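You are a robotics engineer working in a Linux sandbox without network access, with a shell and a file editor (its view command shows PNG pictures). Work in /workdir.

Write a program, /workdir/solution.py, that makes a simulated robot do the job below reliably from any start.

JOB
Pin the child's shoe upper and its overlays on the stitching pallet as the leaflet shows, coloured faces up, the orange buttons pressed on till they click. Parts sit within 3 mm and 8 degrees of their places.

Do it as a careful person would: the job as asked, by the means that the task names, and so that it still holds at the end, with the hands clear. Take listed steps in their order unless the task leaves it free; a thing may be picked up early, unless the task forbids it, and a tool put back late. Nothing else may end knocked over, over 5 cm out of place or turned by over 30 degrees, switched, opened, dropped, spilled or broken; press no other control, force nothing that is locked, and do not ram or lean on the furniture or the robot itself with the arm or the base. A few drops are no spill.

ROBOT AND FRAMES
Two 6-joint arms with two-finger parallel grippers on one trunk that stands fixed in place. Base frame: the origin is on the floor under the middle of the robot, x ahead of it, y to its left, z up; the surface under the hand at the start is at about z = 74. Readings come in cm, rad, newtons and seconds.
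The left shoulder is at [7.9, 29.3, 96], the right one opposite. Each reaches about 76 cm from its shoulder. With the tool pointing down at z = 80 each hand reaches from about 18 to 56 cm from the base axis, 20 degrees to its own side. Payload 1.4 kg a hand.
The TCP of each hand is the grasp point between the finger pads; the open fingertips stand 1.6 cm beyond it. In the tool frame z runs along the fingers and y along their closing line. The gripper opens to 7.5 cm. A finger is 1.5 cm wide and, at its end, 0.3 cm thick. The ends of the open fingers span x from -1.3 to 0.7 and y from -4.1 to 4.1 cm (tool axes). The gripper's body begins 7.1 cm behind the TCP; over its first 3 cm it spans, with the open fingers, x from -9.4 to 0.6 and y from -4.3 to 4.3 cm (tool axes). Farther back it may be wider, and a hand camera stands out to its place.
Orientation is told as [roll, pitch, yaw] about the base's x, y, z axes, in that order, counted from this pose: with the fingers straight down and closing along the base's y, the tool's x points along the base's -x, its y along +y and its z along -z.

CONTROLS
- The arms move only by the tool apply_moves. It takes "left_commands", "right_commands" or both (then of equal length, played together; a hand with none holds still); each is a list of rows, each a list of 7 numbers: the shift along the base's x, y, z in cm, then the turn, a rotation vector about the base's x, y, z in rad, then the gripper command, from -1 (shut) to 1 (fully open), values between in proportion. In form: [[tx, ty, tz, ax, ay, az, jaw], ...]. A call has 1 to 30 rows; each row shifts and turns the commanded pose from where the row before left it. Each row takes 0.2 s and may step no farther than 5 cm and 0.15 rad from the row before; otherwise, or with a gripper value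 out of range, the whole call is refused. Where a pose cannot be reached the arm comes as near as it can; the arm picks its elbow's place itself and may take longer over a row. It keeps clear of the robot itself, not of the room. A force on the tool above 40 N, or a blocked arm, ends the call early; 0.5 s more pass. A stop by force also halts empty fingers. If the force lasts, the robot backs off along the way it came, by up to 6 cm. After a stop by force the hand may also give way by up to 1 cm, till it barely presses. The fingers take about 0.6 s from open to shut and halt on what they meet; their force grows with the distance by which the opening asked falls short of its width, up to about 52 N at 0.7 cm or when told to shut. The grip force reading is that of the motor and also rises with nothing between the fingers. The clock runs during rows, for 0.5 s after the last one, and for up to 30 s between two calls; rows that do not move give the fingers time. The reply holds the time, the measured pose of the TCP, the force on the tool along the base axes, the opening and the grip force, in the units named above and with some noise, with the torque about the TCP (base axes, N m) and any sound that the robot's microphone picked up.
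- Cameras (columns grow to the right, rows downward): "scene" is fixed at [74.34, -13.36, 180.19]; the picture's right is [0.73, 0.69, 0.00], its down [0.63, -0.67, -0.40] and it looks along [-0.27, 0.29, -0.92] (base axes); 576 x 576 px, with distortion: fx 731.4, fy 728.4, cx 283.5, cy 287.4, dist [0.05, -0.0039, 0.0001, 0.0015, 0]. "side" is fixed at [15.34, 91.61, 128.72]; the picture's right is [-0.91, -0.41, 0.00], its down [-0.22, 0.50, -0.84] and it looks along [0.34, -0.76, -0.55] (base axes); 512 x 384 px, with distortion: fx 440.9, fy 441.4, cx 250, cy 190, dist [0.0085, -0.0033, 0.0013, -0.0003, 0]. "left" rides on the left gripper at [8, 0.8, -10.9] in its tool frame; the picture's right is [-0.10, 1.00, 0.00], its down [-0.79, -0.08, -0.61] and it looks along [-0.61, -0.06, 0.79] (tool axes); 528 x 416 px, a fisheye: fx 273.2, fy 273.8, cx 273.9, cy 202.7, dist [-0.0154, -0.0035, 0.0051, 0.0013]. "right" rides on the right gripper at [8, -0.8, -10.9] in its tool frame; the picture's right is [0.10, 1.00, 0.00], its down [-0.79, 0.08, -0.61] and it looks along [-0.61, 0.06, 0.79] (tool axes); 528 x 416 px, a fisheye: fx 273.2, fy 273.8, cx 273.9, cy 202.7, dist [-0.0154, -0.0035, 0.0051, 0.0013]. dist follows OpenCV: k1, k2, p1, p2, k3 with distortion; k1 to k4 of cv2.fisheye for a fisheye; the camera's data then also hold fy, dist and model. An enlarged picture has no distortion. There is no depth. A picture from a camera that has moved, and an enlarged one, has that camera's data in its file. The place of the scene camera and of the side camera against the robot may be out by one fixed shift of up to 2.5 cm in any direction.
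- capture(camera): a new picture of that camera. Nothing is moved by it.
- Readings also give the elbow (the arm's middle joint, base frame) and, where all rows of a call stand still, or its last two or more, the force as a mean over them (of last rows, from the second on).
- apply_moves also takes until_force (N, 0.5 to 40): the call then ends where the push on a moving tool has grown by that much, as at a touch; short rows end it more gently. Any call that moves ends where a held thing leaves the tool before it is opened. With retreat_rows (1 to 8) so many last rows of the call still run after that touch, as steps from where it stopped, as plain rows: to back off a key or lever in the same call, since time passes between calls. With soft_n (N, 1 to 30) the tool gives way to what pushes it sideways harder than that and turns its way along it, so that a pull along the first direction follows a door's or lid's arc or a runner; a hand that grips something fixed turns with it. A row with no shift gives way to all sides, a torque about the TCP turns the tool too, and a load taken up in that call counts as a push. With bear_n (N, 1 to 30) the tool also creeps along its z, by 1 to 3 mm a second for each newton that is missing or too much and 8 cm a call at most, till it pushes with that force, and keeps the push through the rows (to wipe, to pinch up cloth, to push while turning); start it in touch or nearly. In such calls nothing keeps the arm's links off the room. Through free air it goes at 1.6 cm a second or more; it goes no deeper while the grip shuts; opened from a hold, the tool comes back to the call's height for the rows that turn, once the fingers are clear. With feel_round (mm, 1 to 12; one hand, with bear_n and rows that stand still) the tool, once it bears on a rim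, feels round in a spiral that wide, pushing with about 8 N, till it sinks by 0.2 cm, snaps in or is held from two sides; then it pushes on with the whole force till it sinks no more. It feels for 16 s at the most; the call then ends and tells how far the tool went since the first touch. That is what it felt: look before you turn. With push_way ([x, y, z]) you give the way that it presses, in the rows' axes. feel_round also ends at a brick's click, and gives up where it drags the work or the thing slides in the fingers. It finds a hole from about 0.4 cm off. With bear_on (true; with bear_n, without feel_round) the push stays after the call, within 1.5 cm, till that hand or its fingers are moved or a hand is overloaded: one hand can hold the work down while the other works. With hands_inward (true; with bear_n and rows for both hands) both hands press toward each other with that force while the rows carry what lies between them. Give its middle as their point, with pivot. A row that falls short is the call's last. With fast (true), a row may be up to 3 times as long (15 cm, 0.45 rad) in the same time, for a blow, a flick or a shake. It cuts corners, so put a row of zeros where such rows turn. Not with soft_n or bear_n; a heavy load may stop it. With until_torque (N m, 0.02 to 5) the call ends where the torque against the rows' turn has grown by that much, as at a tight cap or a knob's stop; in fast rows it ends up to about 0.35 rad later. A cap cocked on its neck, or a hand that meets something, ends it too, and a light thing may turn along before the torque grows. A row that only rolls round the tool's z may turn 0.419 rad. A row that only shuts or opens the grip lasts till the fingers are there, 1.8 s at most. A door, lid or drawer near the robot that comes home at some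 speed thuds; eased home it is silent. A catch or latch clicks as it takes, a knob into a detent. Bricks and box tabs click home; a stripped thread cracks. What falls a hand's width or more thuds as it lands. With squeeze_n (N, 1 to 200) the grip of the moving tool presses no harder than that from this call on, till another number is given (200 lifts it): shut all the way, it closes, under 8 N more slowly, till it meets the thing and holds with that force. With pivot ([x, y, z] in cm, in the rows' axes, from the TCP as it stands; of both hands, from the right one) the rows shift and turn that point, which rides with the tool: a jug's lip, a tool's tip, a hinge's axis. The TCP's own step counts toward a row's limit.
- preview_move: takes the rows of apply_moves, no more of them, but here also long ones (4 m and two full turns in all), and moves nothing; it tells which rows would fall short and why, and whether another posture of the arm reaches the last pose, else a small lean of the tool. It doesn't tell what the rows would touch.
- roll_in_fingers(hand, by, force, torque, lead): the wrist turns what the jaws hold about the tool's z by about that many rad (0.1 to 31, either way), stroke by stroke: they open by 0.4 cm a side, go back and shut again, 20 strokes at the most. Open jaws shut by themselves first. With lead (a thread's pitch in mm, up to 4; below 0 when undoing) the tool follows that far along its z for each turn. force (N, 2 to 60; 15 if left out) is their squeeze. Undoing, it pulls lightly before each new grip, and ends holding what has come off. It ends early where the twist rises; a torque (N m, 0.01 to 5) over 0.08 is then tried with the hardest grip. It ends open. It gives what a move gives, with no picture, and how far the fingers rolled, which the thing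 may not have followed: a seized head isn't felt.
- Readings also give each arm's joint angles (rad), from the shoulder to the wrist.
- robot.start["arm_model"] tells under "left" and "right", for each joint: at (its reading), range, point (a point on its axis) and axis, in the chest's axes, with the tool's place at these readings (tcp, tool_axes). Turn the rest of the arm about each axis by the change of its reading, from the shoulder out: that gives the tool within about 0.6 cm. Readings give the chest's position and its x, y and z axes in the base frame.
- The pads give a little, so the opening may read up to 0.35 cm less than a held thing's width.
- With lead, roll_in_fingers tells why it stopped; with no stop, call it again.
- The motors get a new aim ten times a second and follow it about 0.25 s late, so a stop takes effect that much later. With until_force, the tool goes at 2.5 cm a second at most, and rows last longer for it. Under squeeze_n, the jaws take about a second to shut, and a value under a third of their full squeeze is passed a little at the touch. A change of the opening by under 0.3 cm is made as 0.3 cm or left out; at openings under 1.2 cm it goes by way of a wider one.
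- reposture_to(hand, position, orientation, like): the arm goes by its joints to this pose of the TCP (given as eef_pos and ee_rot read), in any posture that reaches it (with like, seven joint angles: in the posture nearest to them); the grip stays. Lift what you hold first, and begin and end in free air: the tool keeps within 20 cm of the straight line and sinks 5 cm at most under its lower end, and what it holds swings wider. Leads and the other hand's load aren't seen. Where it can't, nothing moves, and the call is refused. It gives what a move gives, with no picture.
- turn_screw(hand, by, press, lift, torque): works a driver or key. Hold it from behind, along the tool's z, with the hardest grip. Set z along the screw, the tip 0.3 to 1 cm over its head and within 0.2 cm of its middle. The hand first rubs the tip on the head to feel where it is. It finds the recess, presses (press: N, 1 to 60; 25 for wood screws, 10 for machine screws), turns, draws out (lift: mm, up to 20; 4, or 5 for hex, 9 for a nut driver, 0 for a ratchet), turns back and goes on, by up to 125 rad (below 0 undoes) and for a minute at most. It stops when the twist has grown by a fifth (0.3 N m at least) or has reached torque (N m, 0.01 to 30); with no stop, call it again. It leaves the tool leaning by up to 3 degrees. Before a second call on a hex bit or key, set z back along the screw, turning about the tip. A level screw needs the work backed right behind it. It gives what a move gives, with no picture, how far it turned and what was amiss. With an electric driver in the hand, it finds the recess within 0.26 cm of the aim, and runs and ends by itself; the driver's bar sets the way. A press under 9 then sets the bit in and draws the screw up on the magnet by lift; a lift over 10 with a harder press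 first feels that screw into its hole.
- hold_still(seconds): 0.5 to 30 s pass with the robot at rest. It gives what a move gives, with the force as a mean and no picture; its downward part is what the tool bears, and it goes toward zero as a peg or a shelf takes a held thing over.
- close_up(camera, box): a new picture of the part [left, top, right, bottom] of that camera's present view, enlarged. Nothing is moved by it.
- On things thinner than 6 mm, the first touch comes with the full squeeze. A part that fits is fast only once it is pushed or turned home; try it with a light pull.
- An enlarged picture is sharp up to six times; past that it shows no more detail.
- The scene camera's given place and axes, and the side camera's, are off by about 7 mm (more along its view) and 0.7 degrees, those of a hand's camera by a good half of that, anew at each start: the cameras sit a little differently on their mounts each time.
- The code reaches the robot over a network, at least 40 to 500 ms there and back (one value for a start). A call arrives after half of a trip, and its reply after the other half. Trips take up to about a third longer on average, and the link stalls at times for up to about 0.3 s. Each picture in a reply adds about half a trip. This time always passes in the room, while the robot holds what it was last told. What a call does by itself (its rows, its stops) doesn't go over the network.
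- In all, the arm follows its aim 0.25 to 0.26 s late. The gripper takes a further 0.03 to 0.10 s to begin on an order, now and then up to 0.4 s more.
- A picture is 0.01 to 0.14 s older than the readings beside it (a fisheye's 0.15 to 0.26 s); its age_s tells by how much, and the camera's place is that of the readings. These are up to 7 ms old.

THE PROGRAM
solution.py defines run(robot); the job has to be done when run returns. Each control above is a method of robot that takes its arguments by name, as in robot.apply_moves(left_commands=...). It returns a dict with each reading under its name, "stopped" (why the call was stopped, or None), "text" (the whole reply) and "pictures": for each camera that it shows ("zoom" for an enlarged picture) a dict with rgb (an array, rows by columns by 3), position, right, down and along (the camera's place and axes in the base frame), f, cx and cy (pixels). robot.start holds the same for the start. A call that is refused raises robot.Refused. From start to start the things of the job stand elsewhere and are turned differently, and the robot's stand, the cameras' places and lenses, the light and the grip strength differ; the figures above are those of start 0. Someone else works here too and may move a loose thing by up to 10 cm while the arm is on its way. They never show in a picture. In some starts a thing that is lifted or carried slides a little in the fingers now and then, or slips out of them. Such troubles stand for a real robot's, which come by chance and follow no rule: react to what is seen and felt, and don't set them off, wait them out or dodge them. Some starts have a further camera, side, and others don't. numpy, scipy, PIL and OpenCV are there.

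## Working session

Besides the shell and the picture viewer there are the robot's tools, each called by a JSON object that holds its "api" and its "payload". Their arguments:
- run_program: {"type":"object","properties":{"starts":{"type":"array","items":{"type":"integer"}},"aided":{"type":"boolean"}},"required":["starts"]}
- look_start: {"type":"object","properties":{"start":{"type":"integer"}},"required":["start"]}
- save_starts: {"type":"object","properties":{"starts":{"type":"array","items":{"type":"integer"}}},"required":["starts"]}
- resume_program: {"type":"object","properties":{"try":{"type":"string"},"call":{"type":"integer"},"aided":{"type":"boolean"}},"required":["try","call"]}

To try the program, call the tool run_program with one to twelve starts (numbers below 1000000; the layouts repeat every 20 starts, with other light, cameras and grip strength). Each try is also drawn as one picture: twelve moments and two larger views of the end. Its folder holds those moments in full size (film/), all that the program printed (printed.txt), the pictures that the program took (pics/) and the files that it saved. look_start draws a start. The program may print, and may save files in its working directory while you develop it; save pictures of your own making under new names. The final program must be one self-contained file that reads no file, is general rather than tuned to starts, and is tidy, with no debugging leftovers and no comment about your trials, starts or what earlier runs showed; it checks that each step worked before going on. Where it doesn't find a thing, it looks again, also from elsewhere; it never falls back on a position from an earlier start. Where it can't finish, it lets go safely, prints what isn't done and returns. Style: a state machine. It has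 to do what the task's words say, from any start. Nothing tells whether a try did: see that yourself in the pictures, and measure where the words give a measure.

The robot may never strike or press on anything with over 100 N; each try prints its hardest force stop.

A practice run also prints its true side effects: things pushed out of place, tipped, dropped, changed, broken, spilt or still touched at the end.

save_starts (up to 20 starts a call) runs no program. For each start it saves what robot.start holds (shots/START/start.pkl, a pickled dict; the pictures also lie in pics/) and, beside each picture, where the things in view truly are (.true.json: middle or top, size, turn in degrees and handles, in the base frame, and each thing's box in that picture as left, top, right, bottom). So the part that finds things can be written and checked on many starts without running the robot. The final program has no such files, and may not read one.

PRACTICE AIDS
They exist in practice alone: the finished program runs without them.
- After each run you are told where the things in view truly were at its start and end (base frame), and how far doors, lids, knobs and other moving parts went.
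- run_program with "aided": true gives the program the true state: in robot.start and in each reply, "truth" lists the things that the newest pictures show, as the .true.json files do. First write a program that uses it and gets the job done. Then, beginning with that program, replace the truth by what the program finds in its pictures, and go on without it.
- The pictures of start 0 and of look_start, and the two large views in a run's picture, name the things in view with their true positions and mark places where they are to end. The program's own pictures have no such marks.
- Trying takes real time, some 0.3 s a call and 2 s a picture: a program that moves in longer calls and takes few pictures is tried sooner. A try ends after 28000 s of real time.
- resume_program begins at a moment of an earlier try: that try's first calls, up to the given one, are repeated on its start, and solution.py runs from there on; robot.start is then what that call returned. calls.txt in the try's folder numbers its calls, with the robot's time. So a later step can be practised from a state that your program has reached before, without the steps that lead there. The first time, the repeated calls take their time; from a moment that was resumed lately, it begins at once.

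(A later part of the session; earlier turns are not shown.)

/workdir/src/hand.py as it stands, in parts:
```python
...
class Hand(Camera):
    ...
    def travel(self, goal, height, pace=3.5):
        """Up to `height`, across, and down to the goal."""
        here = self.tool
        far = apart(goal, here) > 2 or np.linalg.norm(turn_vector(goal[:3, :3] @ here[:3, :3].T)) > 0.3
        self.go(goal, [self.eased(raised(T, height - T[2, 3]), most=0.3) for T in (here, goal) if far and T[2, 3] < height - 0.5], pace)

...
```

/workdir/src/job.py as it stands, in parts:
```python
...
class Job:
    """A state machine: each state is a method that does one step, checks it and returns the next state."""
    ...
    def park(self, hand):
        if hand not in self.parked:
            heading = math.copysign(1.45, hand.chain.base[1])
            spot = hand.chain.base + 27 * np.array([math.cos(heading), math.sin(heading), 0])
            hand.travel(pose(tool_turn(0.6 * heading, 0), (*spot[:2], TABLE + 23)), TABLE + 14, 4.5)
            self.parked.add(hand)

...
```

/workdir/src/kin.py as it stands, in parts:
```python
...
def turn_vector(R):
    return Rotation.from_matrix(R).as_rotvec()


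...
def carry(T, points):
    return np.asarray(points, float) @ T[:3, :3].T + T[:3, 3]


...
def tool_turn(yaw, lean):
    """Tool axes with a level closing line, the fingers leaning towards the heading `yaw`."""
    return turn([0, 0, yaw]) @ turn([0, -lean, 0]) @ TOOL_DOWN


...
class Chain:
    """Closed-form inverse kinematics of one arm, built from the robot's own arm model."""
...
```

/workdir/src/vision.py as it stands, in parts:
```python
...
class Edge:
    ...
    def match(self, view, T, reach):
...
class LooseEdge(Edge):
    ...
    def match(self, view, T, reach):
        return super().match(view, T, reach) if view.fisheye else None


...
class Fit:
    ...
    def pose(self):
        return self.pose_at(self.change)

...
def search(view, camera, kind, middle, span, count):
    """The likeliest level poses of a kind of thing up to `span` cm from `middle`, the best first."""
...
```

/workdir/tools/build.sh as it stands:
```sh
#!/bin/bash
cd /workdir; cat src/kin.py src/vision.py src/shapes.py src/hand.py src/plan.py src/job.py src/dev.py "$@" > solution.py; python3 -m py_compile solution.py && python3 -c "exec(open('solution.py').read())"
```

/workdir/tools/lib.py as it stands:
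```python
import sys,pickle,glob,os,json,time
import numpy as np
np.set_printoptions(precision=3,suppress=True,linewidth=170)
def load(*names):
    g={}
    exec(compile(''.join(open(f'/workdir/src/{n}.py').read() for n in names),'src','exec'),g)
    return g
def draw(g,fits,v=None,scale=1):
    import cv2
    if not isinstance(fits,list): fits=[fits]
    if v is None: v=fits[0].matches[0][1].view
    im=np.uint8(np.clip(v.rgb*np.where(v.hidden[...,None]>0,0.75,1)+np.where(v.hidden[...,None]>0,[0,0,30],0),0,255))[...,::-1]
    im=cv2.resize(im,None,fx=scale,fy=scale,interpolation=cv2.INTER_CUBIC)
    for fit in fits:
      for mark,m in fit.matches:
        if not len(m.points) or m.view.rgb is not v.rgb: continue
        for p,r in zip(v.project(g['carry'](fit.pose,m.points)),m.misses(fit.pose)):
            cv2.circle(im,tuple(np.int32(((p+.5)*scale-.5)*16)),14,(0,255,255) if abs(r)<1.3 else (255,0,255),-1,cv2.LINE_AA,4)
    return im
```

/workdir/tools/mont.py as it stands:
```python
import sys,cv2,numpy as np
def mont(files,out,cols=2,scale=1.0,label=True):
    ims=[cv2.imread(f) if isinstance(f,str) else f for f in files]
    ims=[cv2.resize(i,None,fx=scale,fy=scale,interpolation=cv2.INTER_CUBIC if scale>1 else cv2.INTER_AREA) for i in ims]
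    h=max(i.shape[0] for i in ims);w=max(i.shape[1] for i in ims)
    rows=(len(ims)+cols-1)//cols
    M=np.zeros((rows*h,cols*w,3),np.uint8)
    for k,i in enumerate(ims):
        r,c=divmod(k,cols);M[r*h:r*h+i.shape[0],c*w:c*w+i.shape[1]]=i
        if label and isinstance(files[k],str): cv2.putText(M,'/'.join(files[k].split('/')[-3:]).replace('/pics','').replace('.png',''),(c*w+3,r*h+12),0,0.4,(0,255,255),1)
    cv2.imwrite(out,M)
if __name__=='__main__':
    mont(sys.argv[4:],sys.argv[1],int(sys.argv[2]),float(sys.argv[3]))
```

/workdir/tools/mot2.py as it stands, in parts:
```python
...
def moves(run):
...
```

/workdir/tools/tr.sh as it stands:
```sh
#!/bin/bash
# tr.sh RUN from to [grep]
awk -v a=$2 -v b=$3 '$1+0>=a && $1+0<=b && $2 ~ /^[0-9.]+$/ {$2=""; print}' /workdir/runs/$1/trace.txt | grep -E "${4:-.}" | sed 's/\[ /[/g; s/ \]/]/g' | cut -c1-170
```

View /tmp/m.png

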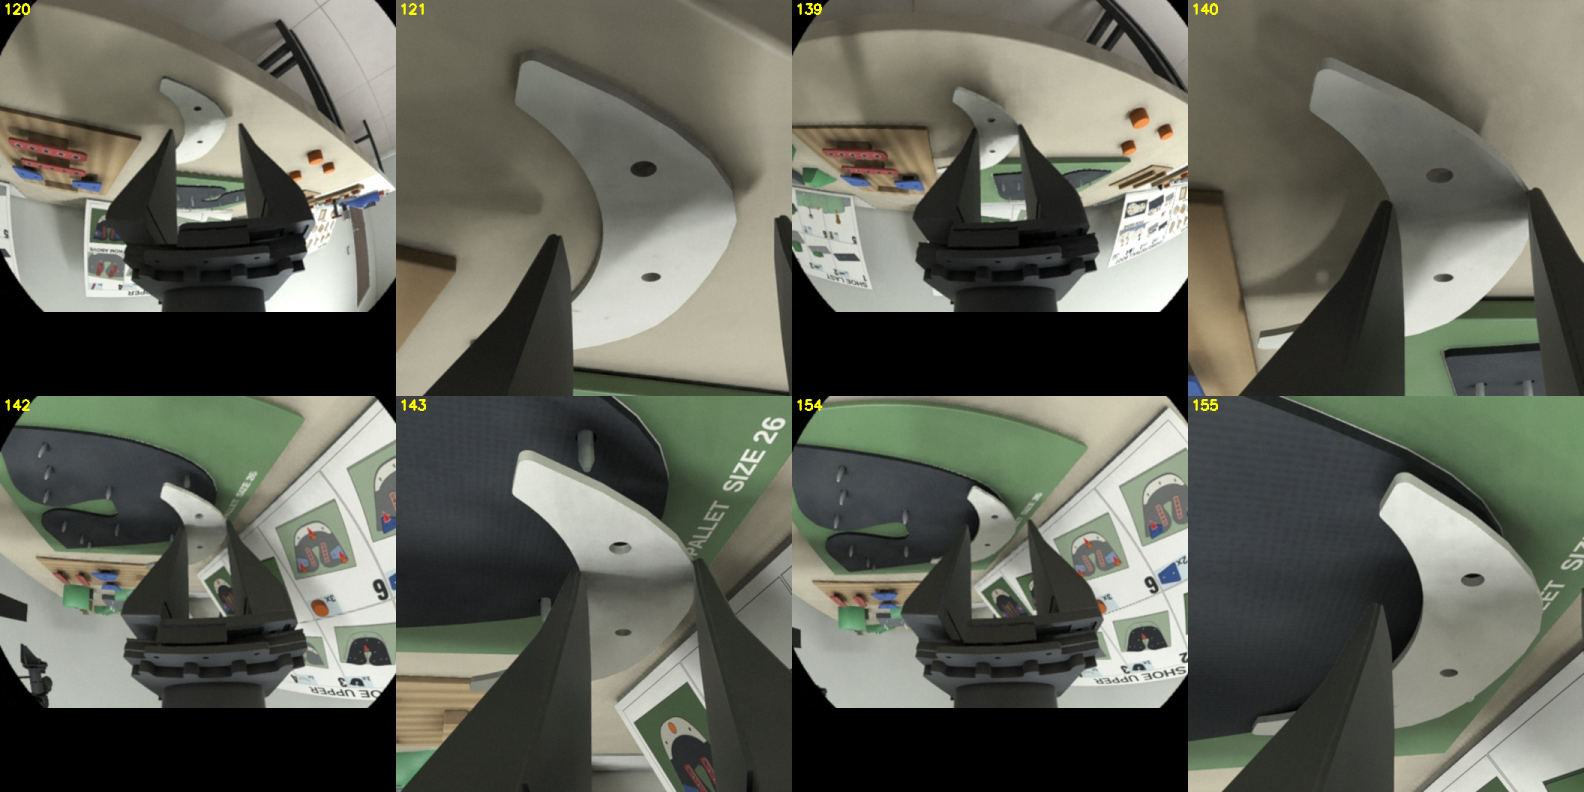

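```bash
cd /workdir && cat > /tmp/oor.py <<'E'
import sys; sys.path.insert(0,'/workdir/tools')
from mot2 import *
for run in ['009_start0','009_start1','009_start4','009_start6','009_start9','009_start12']:
    M=moves(run)
    for j,m in enumerate(M):
        t=[l for l in m['r']['text'].split('\n') if not re.match(r'(left|right)_|t:|chest|(left|right) joints allow',l)] if (re:=__import__('re')) else 0
        if t and 'snap' not in t[0]:
            print(run,m['i'],m['side'],m['T'][:3,3],'aim-read',(m['A']-m['T'])[:3,3].round(2),'|',' / '.join(t)[:330])
            for n in [x for x in M[j+1:] if x['side']==m['side']][:2]: print('      next',n['i'],(n['A']-n['T'])[:3,3].round(2),np.degrees(turn_vector(n['A'][:3,:3]@n['T'][:3,:3].T)).round(1))
E
python3 /tmp/oor.py | cut -c1-420 | head -70
```

```text
009_start1 639 left [57.61 13.18 85.25] aim-read [0. 0. 0.] | stopped in row 5 (left hand): the held thing left the tool; the commanded pose is now the measured one
      next 640 [ 0.12 -0.09  0.45] [-0.1 -0.5 -0.2]
      next 641 [ 0.06 -0.06  0.21] [0.  0.  0.1]
009_start1 674 left [57.14 13.02 89.44] aim-read [0. 0. 0.] | heard: thud / stopped in row 4 (left hand): the held thing left the tool; the commanded pose is now the measured one
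      next 675 [0.01 0.02 0.01] [0. 0. 0.]
      next 676 [ 0.   -0.03 -0.18] [ 0.2  0.4 -0. ]
009_start4 530 right [29.45  0.81 79.96] aim-read [-1.82  0.05 -2.  ] | right hand out of reach, approached as far as the arm can: row 10 (row 10: the arm would meet the robot's body; short by 1.9 cm and 0.035 rad)
      next 533 [-3.57 -0.99 -5.48] [ 2.9 -3.7  0.6]
      next 534 [-5.52 -2.77 -8.99] [ 4.8 -5.4  0.9]
009_start4 533 right [29.43  0.83 79.96] aim-read [-3.57 -0.99 -5.48] | right hand out of reach, approached as far as the arm can: row 1 (row 1: the arm would meet the robot's body; short by 2.8 cm and 0.052 rad)
      next 534 [-5.52 -2.77 -8.99] [ 4.8 -5.4  0.9]
      next 535 [-5.54 -2.72 -8.97] [ 4.9 -5.4  0.9]
009_start4 534 right [29.42  0.83 79.96] aim-read [-5.52 -2.77 -8.99] | right hand out of reach, approached as far as the arm can: row 2 (row 2: the arm would meet the robot's body; short by 0.3 cm and 0.0 rad)
      next 535 [-5.54 -2.72 -8.97] [ 4.9 -5.4  0.9]
      next 536 [-5.56 -2.83 -9.35] [ 4.  -4.3  0.8]
009_start6 164 right [35.93 11.67 79.01] aim-read [0. 0. 0.] | stopped in row 6 (right hand): the held thing left the tool; the commanded pose is now the measured one
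      next 165 [-0.03 -0.06 -0.02] [-0.4 -0.2  0.1]
      next 166 [-0.03  0.08  0.57] [ 0.2 -0.3  0.1]
009_start6 649 left [35.98  9.55 77.76] aim-read [0. 0. 0.] | stops so far: 1, the hardest at 40 N / stopped in row 1 (left hand): the force on the tool passed its limit at 40 N (the readings are from after the stop); the commanded pose is now the measured one
      next 650 [-0.03 -0.06  0.6 ] [-0.   0.2 -0.1]
      next 653 [-0.37 -0.11  0.19] [-0.6  0.7 -0.6]
009_start6 650 left [36.01  9.61 80.16] aim-read [-0.03 -0.06  0.6 ] | stops so far: 1, the hardest at 40 N
      next 653 [-0.37 -0.11  0.19] [-0.6  0.7 -0.6]
      next 659 [-0.17 -0.07 -0.09] [ 1.   0.  -0.3]
009_start6 653 left [ 6.79 57.24 97.44] aim-read [-0.37 -0.11  0.19] | stops so far: 1, the hardest at 40 N
      next 659 [-0.17 -0.07 -0.09] [ 1.   0.  -0.3]
      next 662 [-0.21  0.01 -0.05] [ 1.2 -0.1 -0.5]
009_start6 659 left [25.15 -5.11 82.01] aim-read [-0.17 -0.07 -0.09] | stops so far: 1, the hardest at 40 N
      next 662 [-0.21  0.01 -0.05] [ 1.2 -0.1 -0.5]
      next 665 [-0.12 -0.09  0.  ] [ 0.9  0.2 -0.4]
009_start6 662 left [24.03 -6.4  78.28] aim-read [-0.21  0.01 -0.05] | stops so far: 1, the hardest at 40 N
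      next 665 [-0.12 -0.09  0.  ] [ 0.9  0.2 -0.4]
      next 666 [-0.16 -0.08  0.15] [ 0.8  0.2 -0.4]
009_start6 665 left [23.95 -6.33 76.6 ] aim-read [-0.12 -0.09  0.  ] | stops so far: 1, the hardest at 40 N
      next 666 [-0.16 -0.08  0.15] [ 0.8  0.2 -0.4]
      next 667 [-0.14 -0.26  0.65] [ 0.4  0.1 -0.4]
009_start6 666 left [23.99 -6.34 76.45] aim-read [-0.16 -0.08  0.15] | stops so far: 1, the hardest at 40 N
      next 667 [-0.14 -0.26  0.65] [ 0.4  0.1 -0.4]
      next 670 [-0.32 -0.09  0.04] [ 0.6  0.3 -0.4]
009_start6 667 left [24.13 -6.08 78.  ] aim-read [-0.14 -0.26  0.65] | stops so far: 1, the hardest at 40 N
      next 670 [-0.32 -0.09  0.04] [ 0.6  0.3 -0.4]
      next 673 [-0.33  0.06 -0.09] [ 1.2  0.5 -0.6]
009_start6 670 left [47.78 18.14 80.6 ] aim-read [-0.32 -0.09  0.04] | stops so far: 1, the hardest at 40 N
      next 673 [-0.33  0.06 -0.09] [ 1.2  0.5 -0.6]
      next 676 [-0.37  0.04 -0.09] [ 1.2  0.7 -0.4]
009_start6 673 left [47.82 18.45 79.26] aim-read [-0.33  0.06 -0.09] | stops so far: 1, the hardest at 40 N
      next 676 [-0.37  0.04 -0.09] [ 1.2  0.7 -0.4]
      next 679 [-0.29 -0.05 -0.09] [ 1.1  0.3 -0.4]
009_start6 676 left [47.82 18.64 78.62] aim-read [-0.37  0.04 -0.09] | stops so far: 1, the hardest at 40 N
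      next 679 [-0.29 -0.05 -0.09] [ 1.1  0.3 -0.4]
      next 682 [-0.3   0.03 -0.08] [ 1.1  0.5 -0.3]
009_start6 679 left [47.73 18.7  77.79] aim-read [-0.29 -0.05 -0.09] | stops so far: 1, the hardest at 40 N
      next 682 [-0.3   0.03 -0.08] [ 1.1  0.5 -0.3]
      next 683 [-0.33  0.05  0.27] [ 1.1  0.6 -0.3]
009_start6 682 left [47.74 18.62 77.78] aim-read [-0.3   0.03 -0.08] | stops so far: 1, the hardest at 40 N
      next 683 [-0.33  0.05  0.27] [ 1.1  0.6 -0.3]
      next 684 [-0.44 -0.04  0.44] [ 1.   0.5 -0.3]
009_start6 684 left [47.88 18.69 77.26] aim-read [-0.44 -0.04  0.44] | stops so far: 1, the hardest at 40 N
      next 685 [-0.02 -0.08  2.76] [ 0.6 -0.  -0.2]
      next 688 [-0.37 -0.05  2.85] [-0.5  0.9 -0.6]
009_start6 685 left [47.9  18.77 77.5 ] aim-read [-0.02 -0.08  2.76] | stops so far: 1, the hardest at 40 N
      next 688 [-0.37 -0.05  2.85] [-0.5  0.9 -0.6]
      next 693 [0.07 0.04 2.72] [0.7 0.4 0. ]
009_start6 688 left [ 7.28 57.21 94.36] aim-read [-0.37 -0.05  2.85] | stops so far: 1, the hardest at 40 N
      next 693 [0.07 0.04 2.72] [0.7 0.4 0. ]
      next 696 [-0.21  0.05  2.69] [ 0.7  0.7 -0.2]
009_start6 693 left [58.61  7.72 81.74] aim-read [0.07 0.04 2.72] | stops so far: 1, the hardest at 40 N
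      next 696 [-0.21  0.05  2.69] [ 0.7  0.7 -0.2]
      next 699 [-0.33  0.14  2.46] [ 1.1  1.1 -0.3]
009_start6 696 left [58.76  7.57 78.57] aim-read [-0.21  0.05  2.69] | stops so far: 1, the hardest at 40 N
```

```bash
cd /workdir && cat > /tmp/probe.py <<'E'

def run(robot):
    job = Job(robot)
    for h in job.hands: job.park(h)
    hand = job.hands[0]
    hand.travel(pose(tool_turn(0, 0.1), (42, 18, 90)), 90, 4.5)
    out = []
    for z in (76, 84):
      for y in (-15, -5, 5, 15, 30, 45):
        for heading in (-120, -90, -60, -30, 0, 30, 60):
            for lean in ((0, 20, 36) if z == 76 else (10,)):
                T = pose(tool_turn(math.radians(heading), math.radians(lean)), (40, y, z))
                rows = [[*map(float, T[:3, 3] - hand.aim[:3, 3]), *map(float, turn_vector(T[:3, :3] @ hand.aim[:3, :3].T)), 1.0]] + [[-1.0, 0, 0, 0, 0, 0, 1.0]] * 24
                try: r = robot.preview_move(left_commands=rows); t = r["text"]
                except robot.Refused as e: t = "REFUSED %s" % e
                out.append((z, y, heading, lean, t))
    pickle.dump(out, open("probe.pkl", "wb"))
    print(out[60][-1][:1500]); print({k: v for k, v in r.items() if k != "text"})
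E
tools/build.sh /tmp/probe.py
```

```text
(no output)
```

{"api": "run_program", "payload": {"starts": [0]}}

```text
start 0: the program ran to its end; ended at 40 s after 171 calls; force stops 0; side effects: none; picture: runs/010_start0/film.png
truly, at the start (base frame, cm): stitching pallet middle [46.1, 23.2, 75.2], turned -90.0 degrees; mesh vamp middle [49.4, 48.4, 75.9], turned -96.0 degrees; toe cap middle [58.6, -0.8, 75.7], turned -91.0 degrees; eyestay middle [45.3, -0.6, 75.7], turned -1.0 degrees; side panel middle [51.1, 3.7, 75.7], turned 89.0 degrees; eyestay middle [40.3, -0.5, 75.7], turned -1.0 degrees; side panel middle [50.9, -5.1, 75.7], turned -91.0 degrees; clamp button middle [36.3, 49.6, 74.6], turned 86.0 degrees; clamp button middle [33.6, 0.9, 74.6], turned -170.0 degrees; clamp button middle [32.4, 6.6, 74.6], turned -66.0 degrees; thumb screw middle [38.0, -41.8, 77.3], turned -90.0 degrees; last thimble middle [38.0, -36.2, 77.3], turned -90.0 degrees; parts block middle [38.0, -39.0, 76.1], turned -90.0 degrees; last forepart middle [45.5, -59.2, 76.2], turned -86.0 degrees; overlay board middle [49.8, -0.7, 74.8], turned -91.0 degrees; last stand middle [52.5, -39.0, 75.7], turned -180.0 degrees
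truly, at the end (base frame, cm): stitching pallet middle [46.1, 23.2, 75.2], turned -90.0 degrees; mesh vamp middle [49.4, 48.4, 75.9], turned -96.0 degrees; toe cap middle [58.6, -0.8, 75.7], turned -91.0 degrees; eyestay middle [45.3, -0.6, 75.7], turned -1.0 degrees; side panel middle [51.1, 3.7, 75.7], turned 89.0 degrees; eyestay middle [40.3, -0.5, 75.7], turned -1.0 degrees; side panel middle [50.9, -5.1, 75.7], turned -91.0 degrees; clamp button middle [36.3, 49.6, 74.6], turned 86.0 degrees; clamp button middle [33.6, 0.9, 74.6], turned -170.0 degrees; clamp button middle [32.4, 6.6, 74.6], turned -66.0 degrees; overlay board middle [49.8, -0.7, 74.8], turned -91.0 degrees; leaflet middle [75.2, 23.5, 87.3], turned -93.0 degrees; vamp rest middle [48.9, 48.4, 74.8], turned -96.0 degrees; thumb screw middle [38.0, -41.8, 77.3], turned -90.0 degrees; last heel middle [40.5, -19.0, 77.0], turned -98.0 degrees; parts block middle [38.0, -39.0, 76.1], turned -90.0 degrees
left hand would fall short: row 20, 21, 22, 23, 24, 25 (row 20: the arm would meet the robot's body; short by 1.0 cm and 0.0 rad; no clear posture reaches the last pose from here)
{'stopped': None, 'left hand would fall short': "row 25 (row 25: the arm would meet the robot's body; short by 1.3 cm and 0.0 rad; no clear posture reaches the last pose from here; it does with the tool turned by [-0.244, -0.07, -0.035] rad about the base axes)", 'pictures': {}}
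```

```bash
cd /workdir && cat > /tmp/pb.py <<'E'
import sys; sys.path.insert(0,'/workdir/tools')
from lib import *
import re
g=load('kin'); globals().update(g)
st=pickle.load(open('shots/0/start.pkl','rb')); ch=Chain(st['arm_model']['left'],np.array(st['chest position']))
print(ch.wrist,ch.limits,ch.base,ch.signs)
P=[]
for z,y,h,l,t in pickle.load(open('runs/010_start0/probe.pkl','rb')):
    m=re.search(r'\(row (\d+): ([^;]*);',t)
    if not m or 'body' not in m.group(2): continue
    k=int(m.group(1)); x=40-(k-1)+0.5
    s=re.search(r'short by ([\d.]+)',t)
    T=pose(tool_turn(math.radians(h),math.radians(l)),(x,y,z))
    P.append((z,y,h,l,x)); 
    print(z,y,h,l,'x',x,'cam',carry(T,(8,0.8,-10.9)).round(0),'wrist',carry(T,ch.wrist).round(0),'back',carry(T,(-9.4,0,-9)).round(0))
E
python3 /tmp/pb.py
```

```text
[ -4.4    -0.001 -16.634] [[-2.583  3.019]
 [-1.536  2.059]
 [ 0.035  3.054]
 [-1.536  1.536]
 [ 0.035  3.107]
 [-2.059  2.059]] [ 6.01 29.99 95.99] [-1.  1.  1.  1.  1. -1.]
76 -15 -120 36 x 23.5 cam [31. -4. 80.] wrist [ 27. -10.  92.] back [ 22. -17.  89.]
76 -15 -90 20 x 22.5 cam [23. -4. 84.] wrist [ 22. -13.  93.] back [ 22. -21.  88.]
76 -15 -90 36 x 22.5 cam [23. -2. 80.] wrist [22. -9. 92.] back [ 22. -17.  89.]
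76 -15 -60 20 x 22.5 cam [18. -5. 84.] wrist [ 22. -14.  93.] back [ 25. -20.  88.]
76 -15 -60 36 x 23.5 cam [18. -3. 80.] wrist [ 20. -10.  92.] back [ 25. -17.  89.]
76 -15 -30 20 x 28.5 cam [19. -9. 84.] wrist [ 27. -14.  93.] back [ 33. -18.  88.]
76 -15 -30 36 x 29.5 cam [19. -8. 80.] wrist [ 24. -12.  92.] back [ 32. -16.  89.]
76 -15 0 36 x 31.5 cam [ 19. -14.  80.] wrist [ 25. -15.  92.] back [ 34. -15.  89.]
76 -5 -120 0 x 26.5 cam [31.  2. 87.] wrist [24. -9. 93.] back [ 22. -13.  85.]
76 -5 -120 20 x 24.5 cam [31.  4. 84.] wrist [25. -4. 93.] back [ 22. -10.  88.]
76 -5 -120 36 x 23.5 cam [31.  6. 80.] wrist [27.  0. 92.] back [22. -7. 89.]
76 -5 -90 0 x 22.5 cam [23.  3. 87.] wrist [22. -9. 93.] back [ 22. -14.  85.]
76 -5 -90 20 x 22.5 cam [23.  6. 84.] wrist [22. -3. 93.] back [ 22. -11.  88.]
76 -5 -90 36 x 22.5 cam [23.  8. 80.] wrist [22.  1. 92.] back [22. -7. 89.]
76 -5 -60 0 x 21.5 cam [18.  2. 87.] wrist [24. -9. 93.] back [ 26. -13.  85.]
76 -5 -60 20 x 22.5 cam [18.  5. 84.] wrist [22. -4. 93.] back [ 25. -10.  88.]
76 -5 -60 36 x 23.5 cam [18.  7. 80.] wrist [20.  0. 92.] back [25. -7. 89.]
76 -5 -30 0 x 19.5 cam [13. -0. 87.] wrist [23. -7. 93.] back [ 28. -10.  85.]
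76 -5 -30 20 x 28.5 cam [19.  1. 84.] wrist [27. -4. 93.] back [33. -8. 88.]
76 -5 -30 36 x 29.5 cam [19.  2. 80.] wrist [24. -2. 92.] back [32. -6. 89.]
76 -5 0 0 x 16.5 cam [ 8. -4. 87.] wrist [21. -5. 93.] back [26. -5. 85.]
76 -5 0 20 x 29.5 cam [18. -4. 84.] wrist [28. -5. 93.] back [35. -5. 88.]
76 -5 0 36 x 31.5 cam [19. -4. 80.] wrist [25. -5. 92.] back [34. -5. 89.]
76 -5 30 0 x 19.5 cam [12. -8. 87.] wrist [23. -3. 93.] back [28. -0. 85.]
76 -5 30 20 x 28.5 cam [ 18. -10.  84.] wrist [27. -6. 93.] back [33. -2. 88.]
76 -5 30 36 x 30.5 cam [ 19. -11.  80.] wrist [25. -8. 92.] back [33. -4. 89.]
76 5 -120 0 x 26.5 cam [31. 12. 87.] wrist [24.  1. 93.] back [22. -3. 85.]
76 5 -120 20 x 24.5 cam [31. 14. 84.] wrist [25.  6. 93.] back [22.  0. 88.]
76 5 -120 36 x 23.5 cam [31. 16. 80.] wrist [27. 10. 92.] back [22.  3. 89.]
76 5 -90 0 x 22.5 cam [23. 13. 87.] wrist [22.  1. 93.] back [22. -4. 85.]
76 5 -90 20 x 22.5 cam [23. 16. 84.] wrist [22.  7. 93.] back [22. -1. 88.]
76 5 -90 36 x 22.5 cam [23. 18. 80.] wrist [22. 11. 92.] back [22.  3. 89.]
76 5 -60 0 x 21.5 cam [18. 12. 87.] wrist [24.  1. 93.] back [26. -3. 85.]
76 5 -60 20 x 22.5 cam [18. 15. 84.] wrist [22.  6. 93.] back [25.  0. 88.]
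76 5 -60 36 x 23.5 cam [18. 17. 80.] wrist [20. 10. 92.] back [25.  3. 89.]
76 5 -30 0 x 19.5 cam [13. 10. 87.] wrist [23.  3. 93.] back [28.  0. 85.]
76 5 -30 20 x 28.5 cam [19. 11. 84.] wrist [27.  6. 93.] back [33.  2. 88.]
76 5 -30 36 x 29.5 cam [19. 12. 80.] wrist [24.  8. 92.] back [32.  4. 89.]
76 5 0 0 x 16.5 cam [ 8.  6. 87.] wrist [21.  5. 93.] back [26.  5. 85.]
76 5 0 20 x 29.5 cam [18.  6. 84.] wrist [28.  5. 93.] back [35.  5. 88.]
76 5 0 36 x 31.5 cam [19.  6. 80.] wrist [25.  5. 92.] back [34.  5. 89.]
76 5 30 0 x 19.5 cam [12.  2. 87.] wrist [23.  7. 93.] back [28. 10. 85.]
76 5 30 20 x 28.5 cam [18.  0. 84.] wrist [27.  4. 93.] back [33.  8. 88.]
76 5 30 36 x 30.5 cam [19. -1. 80.] wrist [25.  2. 92.] back [33.  6. 89.]
76 5 60 0 x 21.5 cam [17. -2. 87.] wrist [24.  9. 93.] back [26. 13. 85.]
76 5 60 20 x 24.5 cam [18. -4. 84.] wrist [24.  4. 93.] back [27. 10. 88.]
76 15 -120 0 x 26.5 cam [31. 22. 87.] wrist [24. 11. 93.] back [22.  7. 85.]
76 15 -120 20 x 24.5 cam [31. 24. 84.] wrist [25. 16. 93.] back [22. 10. 88.]
76 15 -120 36 x 23.5 cam [31. 26. 80.] wrist [27. 20. 92.] back [22. 13. 89.]
76 15 -90 0 x 22.5 cam [23. 23. 87.] wrist [22. 11. 93.] back [22.  6. 85.]
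76 15 -90 20 x 22.5 cam [23. 26. 84.] wrist [22. 17. 93.] back [22.  9. 88.]
76 15 -90 36 x 22.5 cam [23. 28. 80.] wrist [22. 21. 92.] back [22. 13. 89.]
76 15 -60 0 x 21.5 cam [18. 22. 87.] wrist [24. 11. 93.] back [26.  7. 85.]
76 15 -60 20 x 22.5 cam [18. 25. 84.] wrist [22. 16. 93.] back [25. 10. 88.]
76 15 -60 36 x 23.5 cam [18. 27. 80.] wrist [20. 20. 92.] back [25. 13. 89.]
76 15 -30 0 x 19.5 cam [13. 20. 87.] wrist [23. 13. 93.] back [28. 10. 85.]
76 15 -30 20 x 28.5 cam [19. 21. 84.] wrist [27. 16. 93.] back [33. 12. 88.]
76 15 -30 36 x 29.5 cam [19. 22. 80.] wrist [24. 18. 92.] back [32. 14. 89.]
76 15 0 0 x 16.5 cam [ 8. 16. 87.] wrist [21. 15. 93.] back [26. 15. 85.]
76 15 0 20 x 29.5 cam [18. 16. 84.] wrist [28. 15. 93.] back [35. 15. 88.]
76 15 0 36 x 31.5 cam [19. 16. 80.] wrist [25. 15. 92.] back [34. 15. 89.]
76 15 30 0 x 19.5 cam [12. 12. 87.] wrist [23. 17. 93.] back [28. 20. 85.]
76 15 30 20 x 28.5 cam [18. 10. 84.] wrist [27. 14. 93.] back [33. 18. 88.]
76 15 30 36 x 30.5 cam [19.  9. 80.] wrist [25. 12. 92.] back [33. 16. 89.]
76 15 60 0 x 21.5 cam [17.  8. 87.] wrist [24. 19. 93.] back [26. 23. 85.]
76 15 60 20 x 24.5 cam [18.  6. 84.] wrist [24. 14. 93.] back [27. 20. 88.]
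76 15 60 36 x 25.5 cam [18.  4. 80.] wrist [22. 10. 92.] back [27. 17. 89.]
76 30 -120 0 x 26.5 cam [31. 37. 87.] wrist [24. 26. 93.] back [22. 22. 85.]
76 30 -90 0 x 22.5 cam [23. 38. 87.] wrist [22. 26. 93.] back [22. 21. 85.]
76 30 -90 20 x 22.5 cam [23. 41. 84.] wrist [22. 32. 93.] back [22. 24. 88.]
76 30 -90 36 x 22.5 cam [23. 43. 80.] wrist [22. 36. 92.] back [22. 28. 89.]
76 30 -60 0 x 21.5 cam [18. 37. 87.] wrist [24. 26. 93.] back [26. 22. 85.]
76 30 -60 20 x 22.5 cam [18. 40. 84.] wrist [22. 31. 93.] back [25. 25. 88.]
76 30 -60 36 x 23.5 cam [18. 42. 80.] wrist [20. 35. 92.] back [25. 28. 89.]
76 30 -30 0 x 19.5 cam [13. 35. 87.] wrist [23. 28. 93.] back [28. 25. 85.]
76 30 -30 20 x 28.5 cam [19. 36. 84.] wrist [27. 31. 93.] back [33. 27. 88.]
76 30 -30 36 x 29.5 cam [19. 37. 80.] wrist [24. 33. 92.] back [32. 29. 89.]
76 30 0 0 x 20.5 cam [12. 31. 87.] wrist [25. 30. 93.] back [30. 30. 85.]
76 30 0 20 x 29.5 cam [18. 31. 84.] wrist [28. 30. 93.] back [35. 30. 88.]
76 30 0 36 x 31.5 cam [19. 31. 80.] wrist [25. 30. 92.] back [34. 30. 89.]
76 30 30 0 x 19.5 cam [12. 27. 87.] wrist [23. 32. 93.] back [28. 35. 85.]
76 30 30 20 x 28.5 cam [18. 25. 84.] wrist [27. 29. 93.] back [33. 33. 88.]
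76 30 30 36 x 30.5 cam [19. 24. 80.] wrist [25. 27. 92.] back [33. 31. 89.]
76 30 60 0 x 21.5 cam [17. 23. 87.] wrist [24. 34. 93.] back [26. 38. 85.]
76 30 60 20 x 24.5 cam [18. 21. 84.] wrist [24. 29. 93.] back [27. 35. 88.]
76 30 60 36 x 25.5 cam [18. 19. 80.] wrist [22. 25. 92.] back [27. 32. 89.]
76 45 -60 0 x 21.5 cam [18. 52. 87.] wrist [24. 41. 93.] back [26. 37. 85.]
76 45 -60 20 x 22.5 cam [18. 55. 84.] wrist [22. 46. 93.] back [25. 40. 88.]
76 45 -30 0 x 19.5 cam [13. 50. 87.] wrist [23. 43. 93.] back [28. 40. 85.]
76 45 -30 20 x 21.5 cam [12. 51. 84.] wrist [20. 46. 93.] back [26. 42. 88.]
76 45 -30 36 x 22.5 cam [12. 52. 80.] wrist [17. 48. 92.] back [25. 44. 89.]
76 45 0 0 x 16.5 cam [ 8. 46. 87.] wrist [21. 45. 93.] back [26. 45. 85.]
76 45 0 20 x 19.5 cam [ 8. 46. 84.] wrist [18. 45. 93.] back [25. 45. 88.]
76 45 0 36 x 21.5 cam [ 9. 46. 80.] wrist [15. 45. 92.] back [24. 45. 89.]
76 45 30 20 x 28.5 cam [18. 40. 84.] wrist [27. 44. 93.] back [33. 48. 88.]
76 45 30 36 x 30.5 cam [19. 39. 80.] wrist [25. 42. 92.] back [33. 46. 89.]
76 45 60 20 x 24.5 cam [18. 36. 84.] wrist [24. 44. 93.] back [27. 50. 88.]
76 45 60 36 x 25.5 cam [18. 34. 80.] wrist [22. 40. 92.] back [27. 47. 89.]
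84 -5 -120 10 x 21.5 cam [27.  3. 93.] wrist [ 21.  -6. 101.] back [ 18. -12.  94.]
84 -5 -90 10 x 20.5 cam [21.  5. 93.] wrist [ 20.  -6. 101.] back [ 20. -13.  94.]
84 -5 -60 10 x 20.5 cam [16.  4. 93.] wrist [ 21.  -6. 101.] back [ 24. -12.  94.]
84 -5 -30 10 x 19.5 cam [11.  1. 93.] wrist [ 21.  -6. 101.] back [26. -9. 94.]
84 -5 0 10 x 17.5 cam [ 8. -4. 93.] wrist [ 19.  -5. 101.] back [25. -5. 94.]
84 -5 30 10 x 19.5 cam [11. -9. 93.] wrist [ 21.  -4. 101.] back [26. -1. 94.]
84 5 -120 10 x 21.5 cam [27. 13. 93.] wrist [ 21.   4. 101.] back [18. -2. 94.]
84 5 -90 10 x 20.5 cam [21. 15. 93.] wrist [ 20.   4. 101.] back [20. -3. 94.]
84 5 -60 10 x 20.5 cam [16. 14. 93.] wrist [ 21.   4. 101.] back [24. -2. 94.]
84 5 -30 10 x 19.5 cam [11. 11. 93.] wrist [ 21.   4. 101.] back [26.  1. 94.]
84 5 0 10 x 17.5 cam [ 8.  6. 93.] wrist [ 19.   5. 101.] back [25.  5. 94.]
84 5 30 10 x 19.5 cam [11.  1. 93.] wrist [ 21.   6. 101.] back [26.  9. 94.]
84 5 60 10 x 20.5 cam [15. -3. 93.] wrist [ 21.   6. 101.] back [24. 12. 94.]
84 15 -120 10 x 21.5 cam [27. 23. 93.] wrist [ 21.  14. 101.] back [18.  8. 94.]
84 15 -90 10 x 20.5 cam [21. 25. 93.] wrist [ 20.  14. 101.] back [20.  7. 94.]
84 15 -60 10 x 20.5 cam [16. 24. 93.] wrist [ 21.  14. 101.] back [24.  8. 94.]
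84 15 -30 10 x 19.5 cam [11. 21. 93.] wrist [ 21.  14. 101.] back [26. 11. 94.]
84 15 0 10 x 17.5 cam [ 8. 16. 93.] wrist [ 19.  15. 101.] back [25. 15. 94.]
84 15 30 10 x 19.5 cam [11. 11. 93.] wrist [ 21.  16. 101.] back [26. 19. 94.]
84 15 60 10 x 20.5 cam [15.  7. 93.] wrist [ 21.  16. 101.] back [24. 22. 94.]
84 30 -120 10 x 21.5 cam [27. 38. 93.] wrist [ 21.  29. 101.] back [18. 23. 94.]
84 30 -90 10 x 20.5 cam [21. 40. 93.] wrist [ 20.  29. 101.] back [20. 22. 94.]
84 30 -60 10 x 20.5 cam [16. 39. 93.] wrist [ 21.  29. 101.] back [24. 23. 94.]
84 30 -30 10 x 19.5 cam [11. 36. 93.] wrist [ 21.  29. 101.] back [26. 26. 94.]
84 30 0 10 x 24.5 cam [15. 31. 93.] wrist [ 26.  30. 101.] back [32. 30. 94.]
84 30 30 10 x 21.5 cam [13. 26. 93.] wrist [ 23.  31. 101.] back [28. 34. 94.]
84 30 60 10 x 20.5 cam [15. 22. 93.] wrist [ 21.  31. 101.] back [24. 37. 94.]
84 45 -60 10 x 20.5 cam [16. 54. 93.] wrist [ 21.  44. 101.] back [24. 38. 94.]
84 45 -30 10 x 19.5 cam [11. 51. 93.] wrist [ 21.  44. 101.] back [26. 41. 94.]
84 45 0 10 x 17.5 cam [ 8. 46. 93.] wrist [ 19.  45. 101.] back [25. 45. 94.]
84 45 60 10 x 16.5 cam [11. 37. 93.] wrist [ 17.  46. 101.] back [20. 52. 94.]
```

```bash
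cd /workdir && cat tools/plan3.py && time python3 tools/plan3.py $(seq 0 19) 2>&1 | cut -c1-260
```

```text
from plan1 import *
def awk(kind,holds,B,spots):
    S=np.array(spots); m=B.room(carry_all(S,kind.rims[0]))
    return np.array([np.where(B.room(carry_all(S,h.fingers))>0.4,0,NEVER) for h in holds])+0.6/np.clip(m,0.25,2)
for s in map(int,sys.argv[1:]):
    r=R(); r.start=pickle.load(open(f'shots/{s}/start.pkl','rb')); tr=json.load(open(f'shots/{s}/pics/000_scene.true.json'))['things']
    hands=[Hand(r,k) for k in('left','right')]
    th=[(names[t['name']],true_pose(t)) for t in tr if t['name'] in names]
    pal=[p for k,p in th if k is PALLET][0]
    # bare map from truth boxes
    B=BareTable.__new__(BareTable); v=View(r.start['pictures']['scene'])
    grid=B.CORNER+B.PITCH*np.dstack(np.indices(B.SHAPE)); free=np.ones(B.SHAPE,np.uint8)
    edge={0:30,1:34.5,2:29.5,3:33.5,4:28,5:22,6:22,7:27,8:29,9:22,10:29.5,11:33,12:29,13:33,14:23,15:29,16:33,17:34,18:26,19:31}[s]
    free[grid[...,0]<edge]=0
    for t in tr:
        if t['foot_top_z'][0]>77 or t['foot_top_z'][1]<74.05: continue
        q=(grid-t['centre'][:2])@turn([0,0,np.radians(t['yaw'])])[:2,:2]
        sz=np.array(t['size'][:2])/2*(0.75 if t['name']=='mesh vamp' else 1)+0.7
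        free[np.all(np.abs(q)<sz,axis=-1)]=0
    B.map=cv2.distanceTransform(np.pad(free,1),cv2.DIST_L2,5)[1:-1,1:-1]*B.PITCH
    out=[]; t0=time.time()
    for kind,seats in STAGES:
        H=holds_of(hands,kind); src=[p for k,p in th if k is kind]; seats=list(seats)
        n=0
        while src and n<7:
            n+=1
            m=cheapest_move(kind,H,src,seats,pal)
            if m.cost>9:
                if kind is VAMP:
                    spots=np.array([turned_about(src[0],src[0][:3,3],(0,0,a)) for a in np.radians(np.arange(10,360,10))]); A=0
                else:
                    spots=B.spots(kind,74+kind.thick,(pal[0,3]-8,pal[1,3]/2),24); A=awk(kind,H,B,spots) if len(spots) else 0
                m=cheapest_move(kind,H,src,seats,pal,spots,A)
            out.append('%s:%s%d/%.0f'%(kind.name[:2],m.hold.hand.name[0],m.hold.lean,m.cost)+('' if m.seat is not None else '>(%.0f,%.0f)'%tuple(m.goal[:2,3])))
            src=[p for p in src if p is not m.place]
            if m.cost>=NEVER: break
            if m.seat is None: src.append(m.goal)
            else: seats=[q for q in seats if q is not m.seat]
    print(s,' '.join(out),'%.0fs'%(time.time()-t0),flush=True)
0 va:l10/2 to:l41/15 ey:l10/2 ey:l20/2 si:l20/3 si:l36/7 bu:l10/1 bu:l10/2 bu:l10/2 9s
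1 va:l20/2 to:r36/8 ey:l36/7 ey:r36/9 si:r36/10 si:r20/12>(38,-10) si:l28/4 bu:l10/2 bu:l28/3 bu:r36/7 9s
2 va:l10/2 to:r41/15 ey:l20/3 ey:l36/7 si:r0/10>(33,-7) si:l20/2 si:r36/12>(33,-7) si:l10/2 bu:l0/1 bu:l10/2 bu:l20/2 11s
3 va:l20/2 to:r36/14>(37,-4) to:l10/2 ey:l20/3 ey:l28/5 si:l36/8 si:r20/10>(37,-0) si:l20/2 bu:l10/1 bu:l20/2 bu:l28/4 11s
4 va:l10/2 to:r20/4 ey:l20/3 ey:l28/4 si:r28/7 si:r10/9>(31,-3) si:l10/2 bu:l0/1 bu:l10/2 bu:l20/2 8s
5 va:l10/1 to:r36/11 ey:l10/2 ey:l20/2 si:l20/3 si:l36/7 bu:l0/1 bu:l10/2 bu:l0/2 9s
6 va:l10/1 to:r20/4 ey:l20/3 ey:l28/4 si:r28/4 si:r10/8>(26,1) si:l10/1 bu:l0/1 bu:l10/2 bu:l28/4 8s
7 va:l20/2 to:r28/5 ey:r28/4 ey:r36/9 si:r28/4 si:r10/10>(31,-6) si:l28/3 bu:l10/2 bu:r20/3 bu:l20/3 9s
8 va:l10/2 to:r36/14>(33,0) to:l0/1 ey:l10/2 ey:l20/2 si:l20/3 si:l36/7 bu:l0/1 bu:l20/2 bu:l20/3 10s
9 va:l10/1 to:r10/2 ey:r20/3 ey:l28/4 si:r20/3 si:r10/8>(26,2) si:l10/2 bu:l0/2 bu:l20/2 bu:r20/2 8s
10 va:l10/2 to:r36/13 ey:l28/4 ey:r28/7 si:r28/7 si:r28/11>(33,-5) si:l10/2 bu:l0/1 bu:l10/2 bu:l20/3 9s
11 va:l20/3 to:r36/17>(37,16) to:l20/3 ey:l0/3 ey:l20/12 si:l20/3 si:l36/18 bu:l10/2 bu:l20/3 bu:l36/7 11s
12 va:l10/9>(52,41) va:l20/2 to:r28/18>(36,-1) to:l28/8 ey:l28/4 ey:l36/7 si:r28/4 si:r20/9>(36,5) si:l10/2 bu:l0/2 bu:l20/2 bu:l28/4 11s
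13 va:l20/3 to:r36/13 ey:r28/5 ey:r36/9 si:r28/7 si:r0/12>(37,-8) si:l28/4 bu:l20/2 bu:l28/3 bu:r28/4 10s
14 va:l10/2 to:r28/4 ey:l20/2 ey:l28/3 si:l28/4 si:r10/9>(27,-5) si:l20/2 bu:l10/1 bu:l0/2 bu:l20/3 7s
15 va:l20/2 to:r36/10 ey:l28/4 ey:l36/8 si:r20/11>(35,6) si:l20/3 si:r20/11>(33,6) si:l28/4 bu:l10/1 bu:l20/3 bu:l28/5 11s
16 va:l20/2 to:r36/10 ey:l28/4 ey:l36/8 si:r10/10>(37,3) si:l20/3 si:l36/11 bu:l10/1 bu:l20/3 bu:l36/7 10s
17 va:l20/3 to:r36/13 ey:l36/8 ey:r36/11 si:r0/12>(38,-9) si:l28/4 si:r41/14 bu:l10/2 bu:l28/4 bu:r36/1000 15s
18 va:l10/1 to:r36/8 ey:l10/2 ey:l20/2 si:l20/2 si:l28/5 bu:l0/1 bu:l0/1 bu:l10/1 7s
19 va:l20/2 to:r36/17>(34,-6) to:l10/2 ey:l28/4 ey:l28/5 si:l36/7 si:r0/12>(36,3) si:l20/3 bu:l10/1 bu:l20/3 bu:l28/5 10s
real	3m15.398s
user	3m12.990s
sys	0m2.413s
```

```bash
cd /workdir && cat > /tmp/pr.py <<'E'
import sys; sys.path.insert(0,'/workdir/tools')
from mot2 import *
import re
for run in ['009_start0','009_start1','009_start4','009_start6','009_start9']:
    st,log=pickle.load(open(f'runs/{run}/rec.pkl','rb'))
    for i,(n,k,r) in enumerate(log):
        if n=='apply_moves' and ('bear_n' in k or 'heard' in r['text']):
            s='left' if 'left_commands' in k else 'right'
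            p=[x for x in log[:i] if x[0]=='apply_moves'][-1][2]
            t=[l for l in r['text'].split('\n') if not re.match(r'(left|right)_|t:|chest|(left|right) joints allow|stops so',l)]
            print(run,i+1,'bear' if 'bear_n' in k else '    ','d',(np.array(r[s+'_eef_pos'])-p[s+'_eef_pos']).round(2),'F',r[s+'_force'],'dt %.1f'%(r['t']-p['t']),' / '.join(t)[:110], [k for k in r if k not in p])
E
python3 /tmp/pr.py; tools/tr.sh 009_start6 640 655
```

```text
009_start0 656 bear d [ 0.    0.   -0.32] F [-3.1, -0.2, 15.2] dt 1.7 heard: snap ['heard']
009_start0 690 bear d [ 0.   -0.03 -0.29] F [-0.3, -0.7, 12.6] dt 1.7 heard: snap ['heard']
009_start0 726 bear d [ 0.    0.04 -0.32] F [-0.6, 0.1, 10.0] dt 1.7 heard: snap ['heard']
009_start1 570 bear d [-0.01 -0.04 -0.31] F [-2.0, 1.0, 11.0] dt 1.7 heard: snap ['heard']
009_start1 609      d [-0.03  0.19 -0.7 ] F [-7.0, 0.0, -0.5] dt 2.4 heard: snap ['heard']
009_start1 674      d [ 0.88 -0.55  4.59] F [2.1, -1.5, 0.8] dt 3.1 heard: thud / stopped in row 4 (left hand): the held thing left the tool; the commanded pose is now the measur ['heard', 'stopped in row 4 (left hand)']
009_start4 640 bear d [ 0.01  0.07 -0.31] F [-3.9, -0.7, 15.1] dt 1.7 heard: snap ['heard']
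009_start4 761 bear d [ 0.03  0.1  -0.34] F [-4.8, 0.1, 11.8] dt 1.7 heard: snap ['heard']
009_start4 799      d [-0.01 -0.08 -0.74] F [1.1, 0.0, 10.8] dt 2.7 heard: snap ['heard']
009_start4 806 bear d [ 0.03 -0.02 -0.23] F [-6.3, 4.0, 11.6] dt 1.7  []
009_start6 648 bear d [-0.06 -0.12 -0.42] F [-4.8, 3.0, 14.1] dt 1.6 heard: snap ['heard']
009_start6 683 bear d [ 0.03 -0.02 -0.35] F [-3.4, 0.4, 14.7] dt 1.5 heard: snap ['heard']
009_start6 717 bear d [-0.04 -0.02 -0.36] F [-5.5, 3.7, 12.7] dt 1.6 heard: snap ['heard']
009_start9 479 bear d [-0.02 -0.08 -0.29] F [-3.9, 3.3, 14.3] dt 1.5 heard: snap ['heard']
009_start9 517 bear d [ 0.01  0.02 -0.3 ] F [-4.0, 2.0, 14.8] dt 1.6 heard: snap ['heard']
009_start9 575 bear d [ 0.02  0.02 -0.39] F [-4.5, -4.2, 10.9] dt 1.6 heard: snap ['heard']
009_start9 613 bear d [ 0.44  0.06 -2.13] F [-2.5, -4.0, -1.4] dt 1.5  []
009_start9 645 bear d [ 0.42 -0.08 -2.29] F [1.6, -1.2, -2.1] dt 1.6  []
009_start9 729 bear d [ 0.02  0.01 -0.26] F [-8.0, 5.5, 7.3] dt 1.5  []
640  part [38.87 9.41 78.42] tilt [0.1 -0.1] moved [-0. 0. -0.] [(76, 79)] doubt 0.018
640  pallet [46.1 9.7 74.94] [(57, 75), (6, 10)] doubt 0.021
640  miss [-0.09 -0.05] mean [-0.09 -0.05] z 2.15 2.15
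643  part [38.66 9.42 77.95] tilt [-0.5 0.2] moved [-0.01 -0. 0.01] [(77, 80)] doubt 0.018
643  pallet [45.82 9.83 75.03] [(59, 75), (10, 10)] doubt 0.014
643  miss [0.08 0.03] mean [0.08 0.03] z 1.63 1.63
643  lower
644  force [-0.6, 0.1, 1.3] None [-0.01 0.01 -0.01]
646  part [38.75 9.39 77.2] tilt [0. -2.] moved [-0.03 -0.06 0.08] [(77, 80)] doubt 0.021
646  pallet [45.96 9.79 75.] [(57, 73), (10, 10)] doubt 0.014
646  miss [0. -0.02] mean [0. -0.02] z 0.92 0.92
646  press
648  pressed [-0.06 -0.12 -0.42] [-0.68 0.41 -0.4] t: 696.9
648  release
652  part [38.71 9.33 77.08] tilt [0.8 0.6] moved [-0.08 -0.09 0.18] [(151, 168)] doubt 0.021
652  pallet [45.91 9.66 75.11] [(57, 78), (8, 10)] doubt 0.017
652  miss [0. -0.04] mean [0. -0.04] z 0.67 0.67
652  PINNED button
652  survey
655  scene pallet [45.97 9.79 75.82] 0.85
```

```bash
cd /workdir && export SRC=solution.py && tools/build.sh && W=part S=1.2 python3 tools/replay.py 009_start12 140 143
```

```text
140 211.7  part [37.39 -1.39 76.25] tilt [ 0.1 -0.4] moved [-0.4  -0.16  0.21] [(85, 112), (19, 24)] doubt 0.022
140 211.7 bring
143 217.3  part [62.35 11.85 79.6 ] tilt [-4.3 11.9] moved [ 0.63 -0.12  0.82] [(63, 100), (6, 24)] doubt 0.033
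143 217.3 let_go
```

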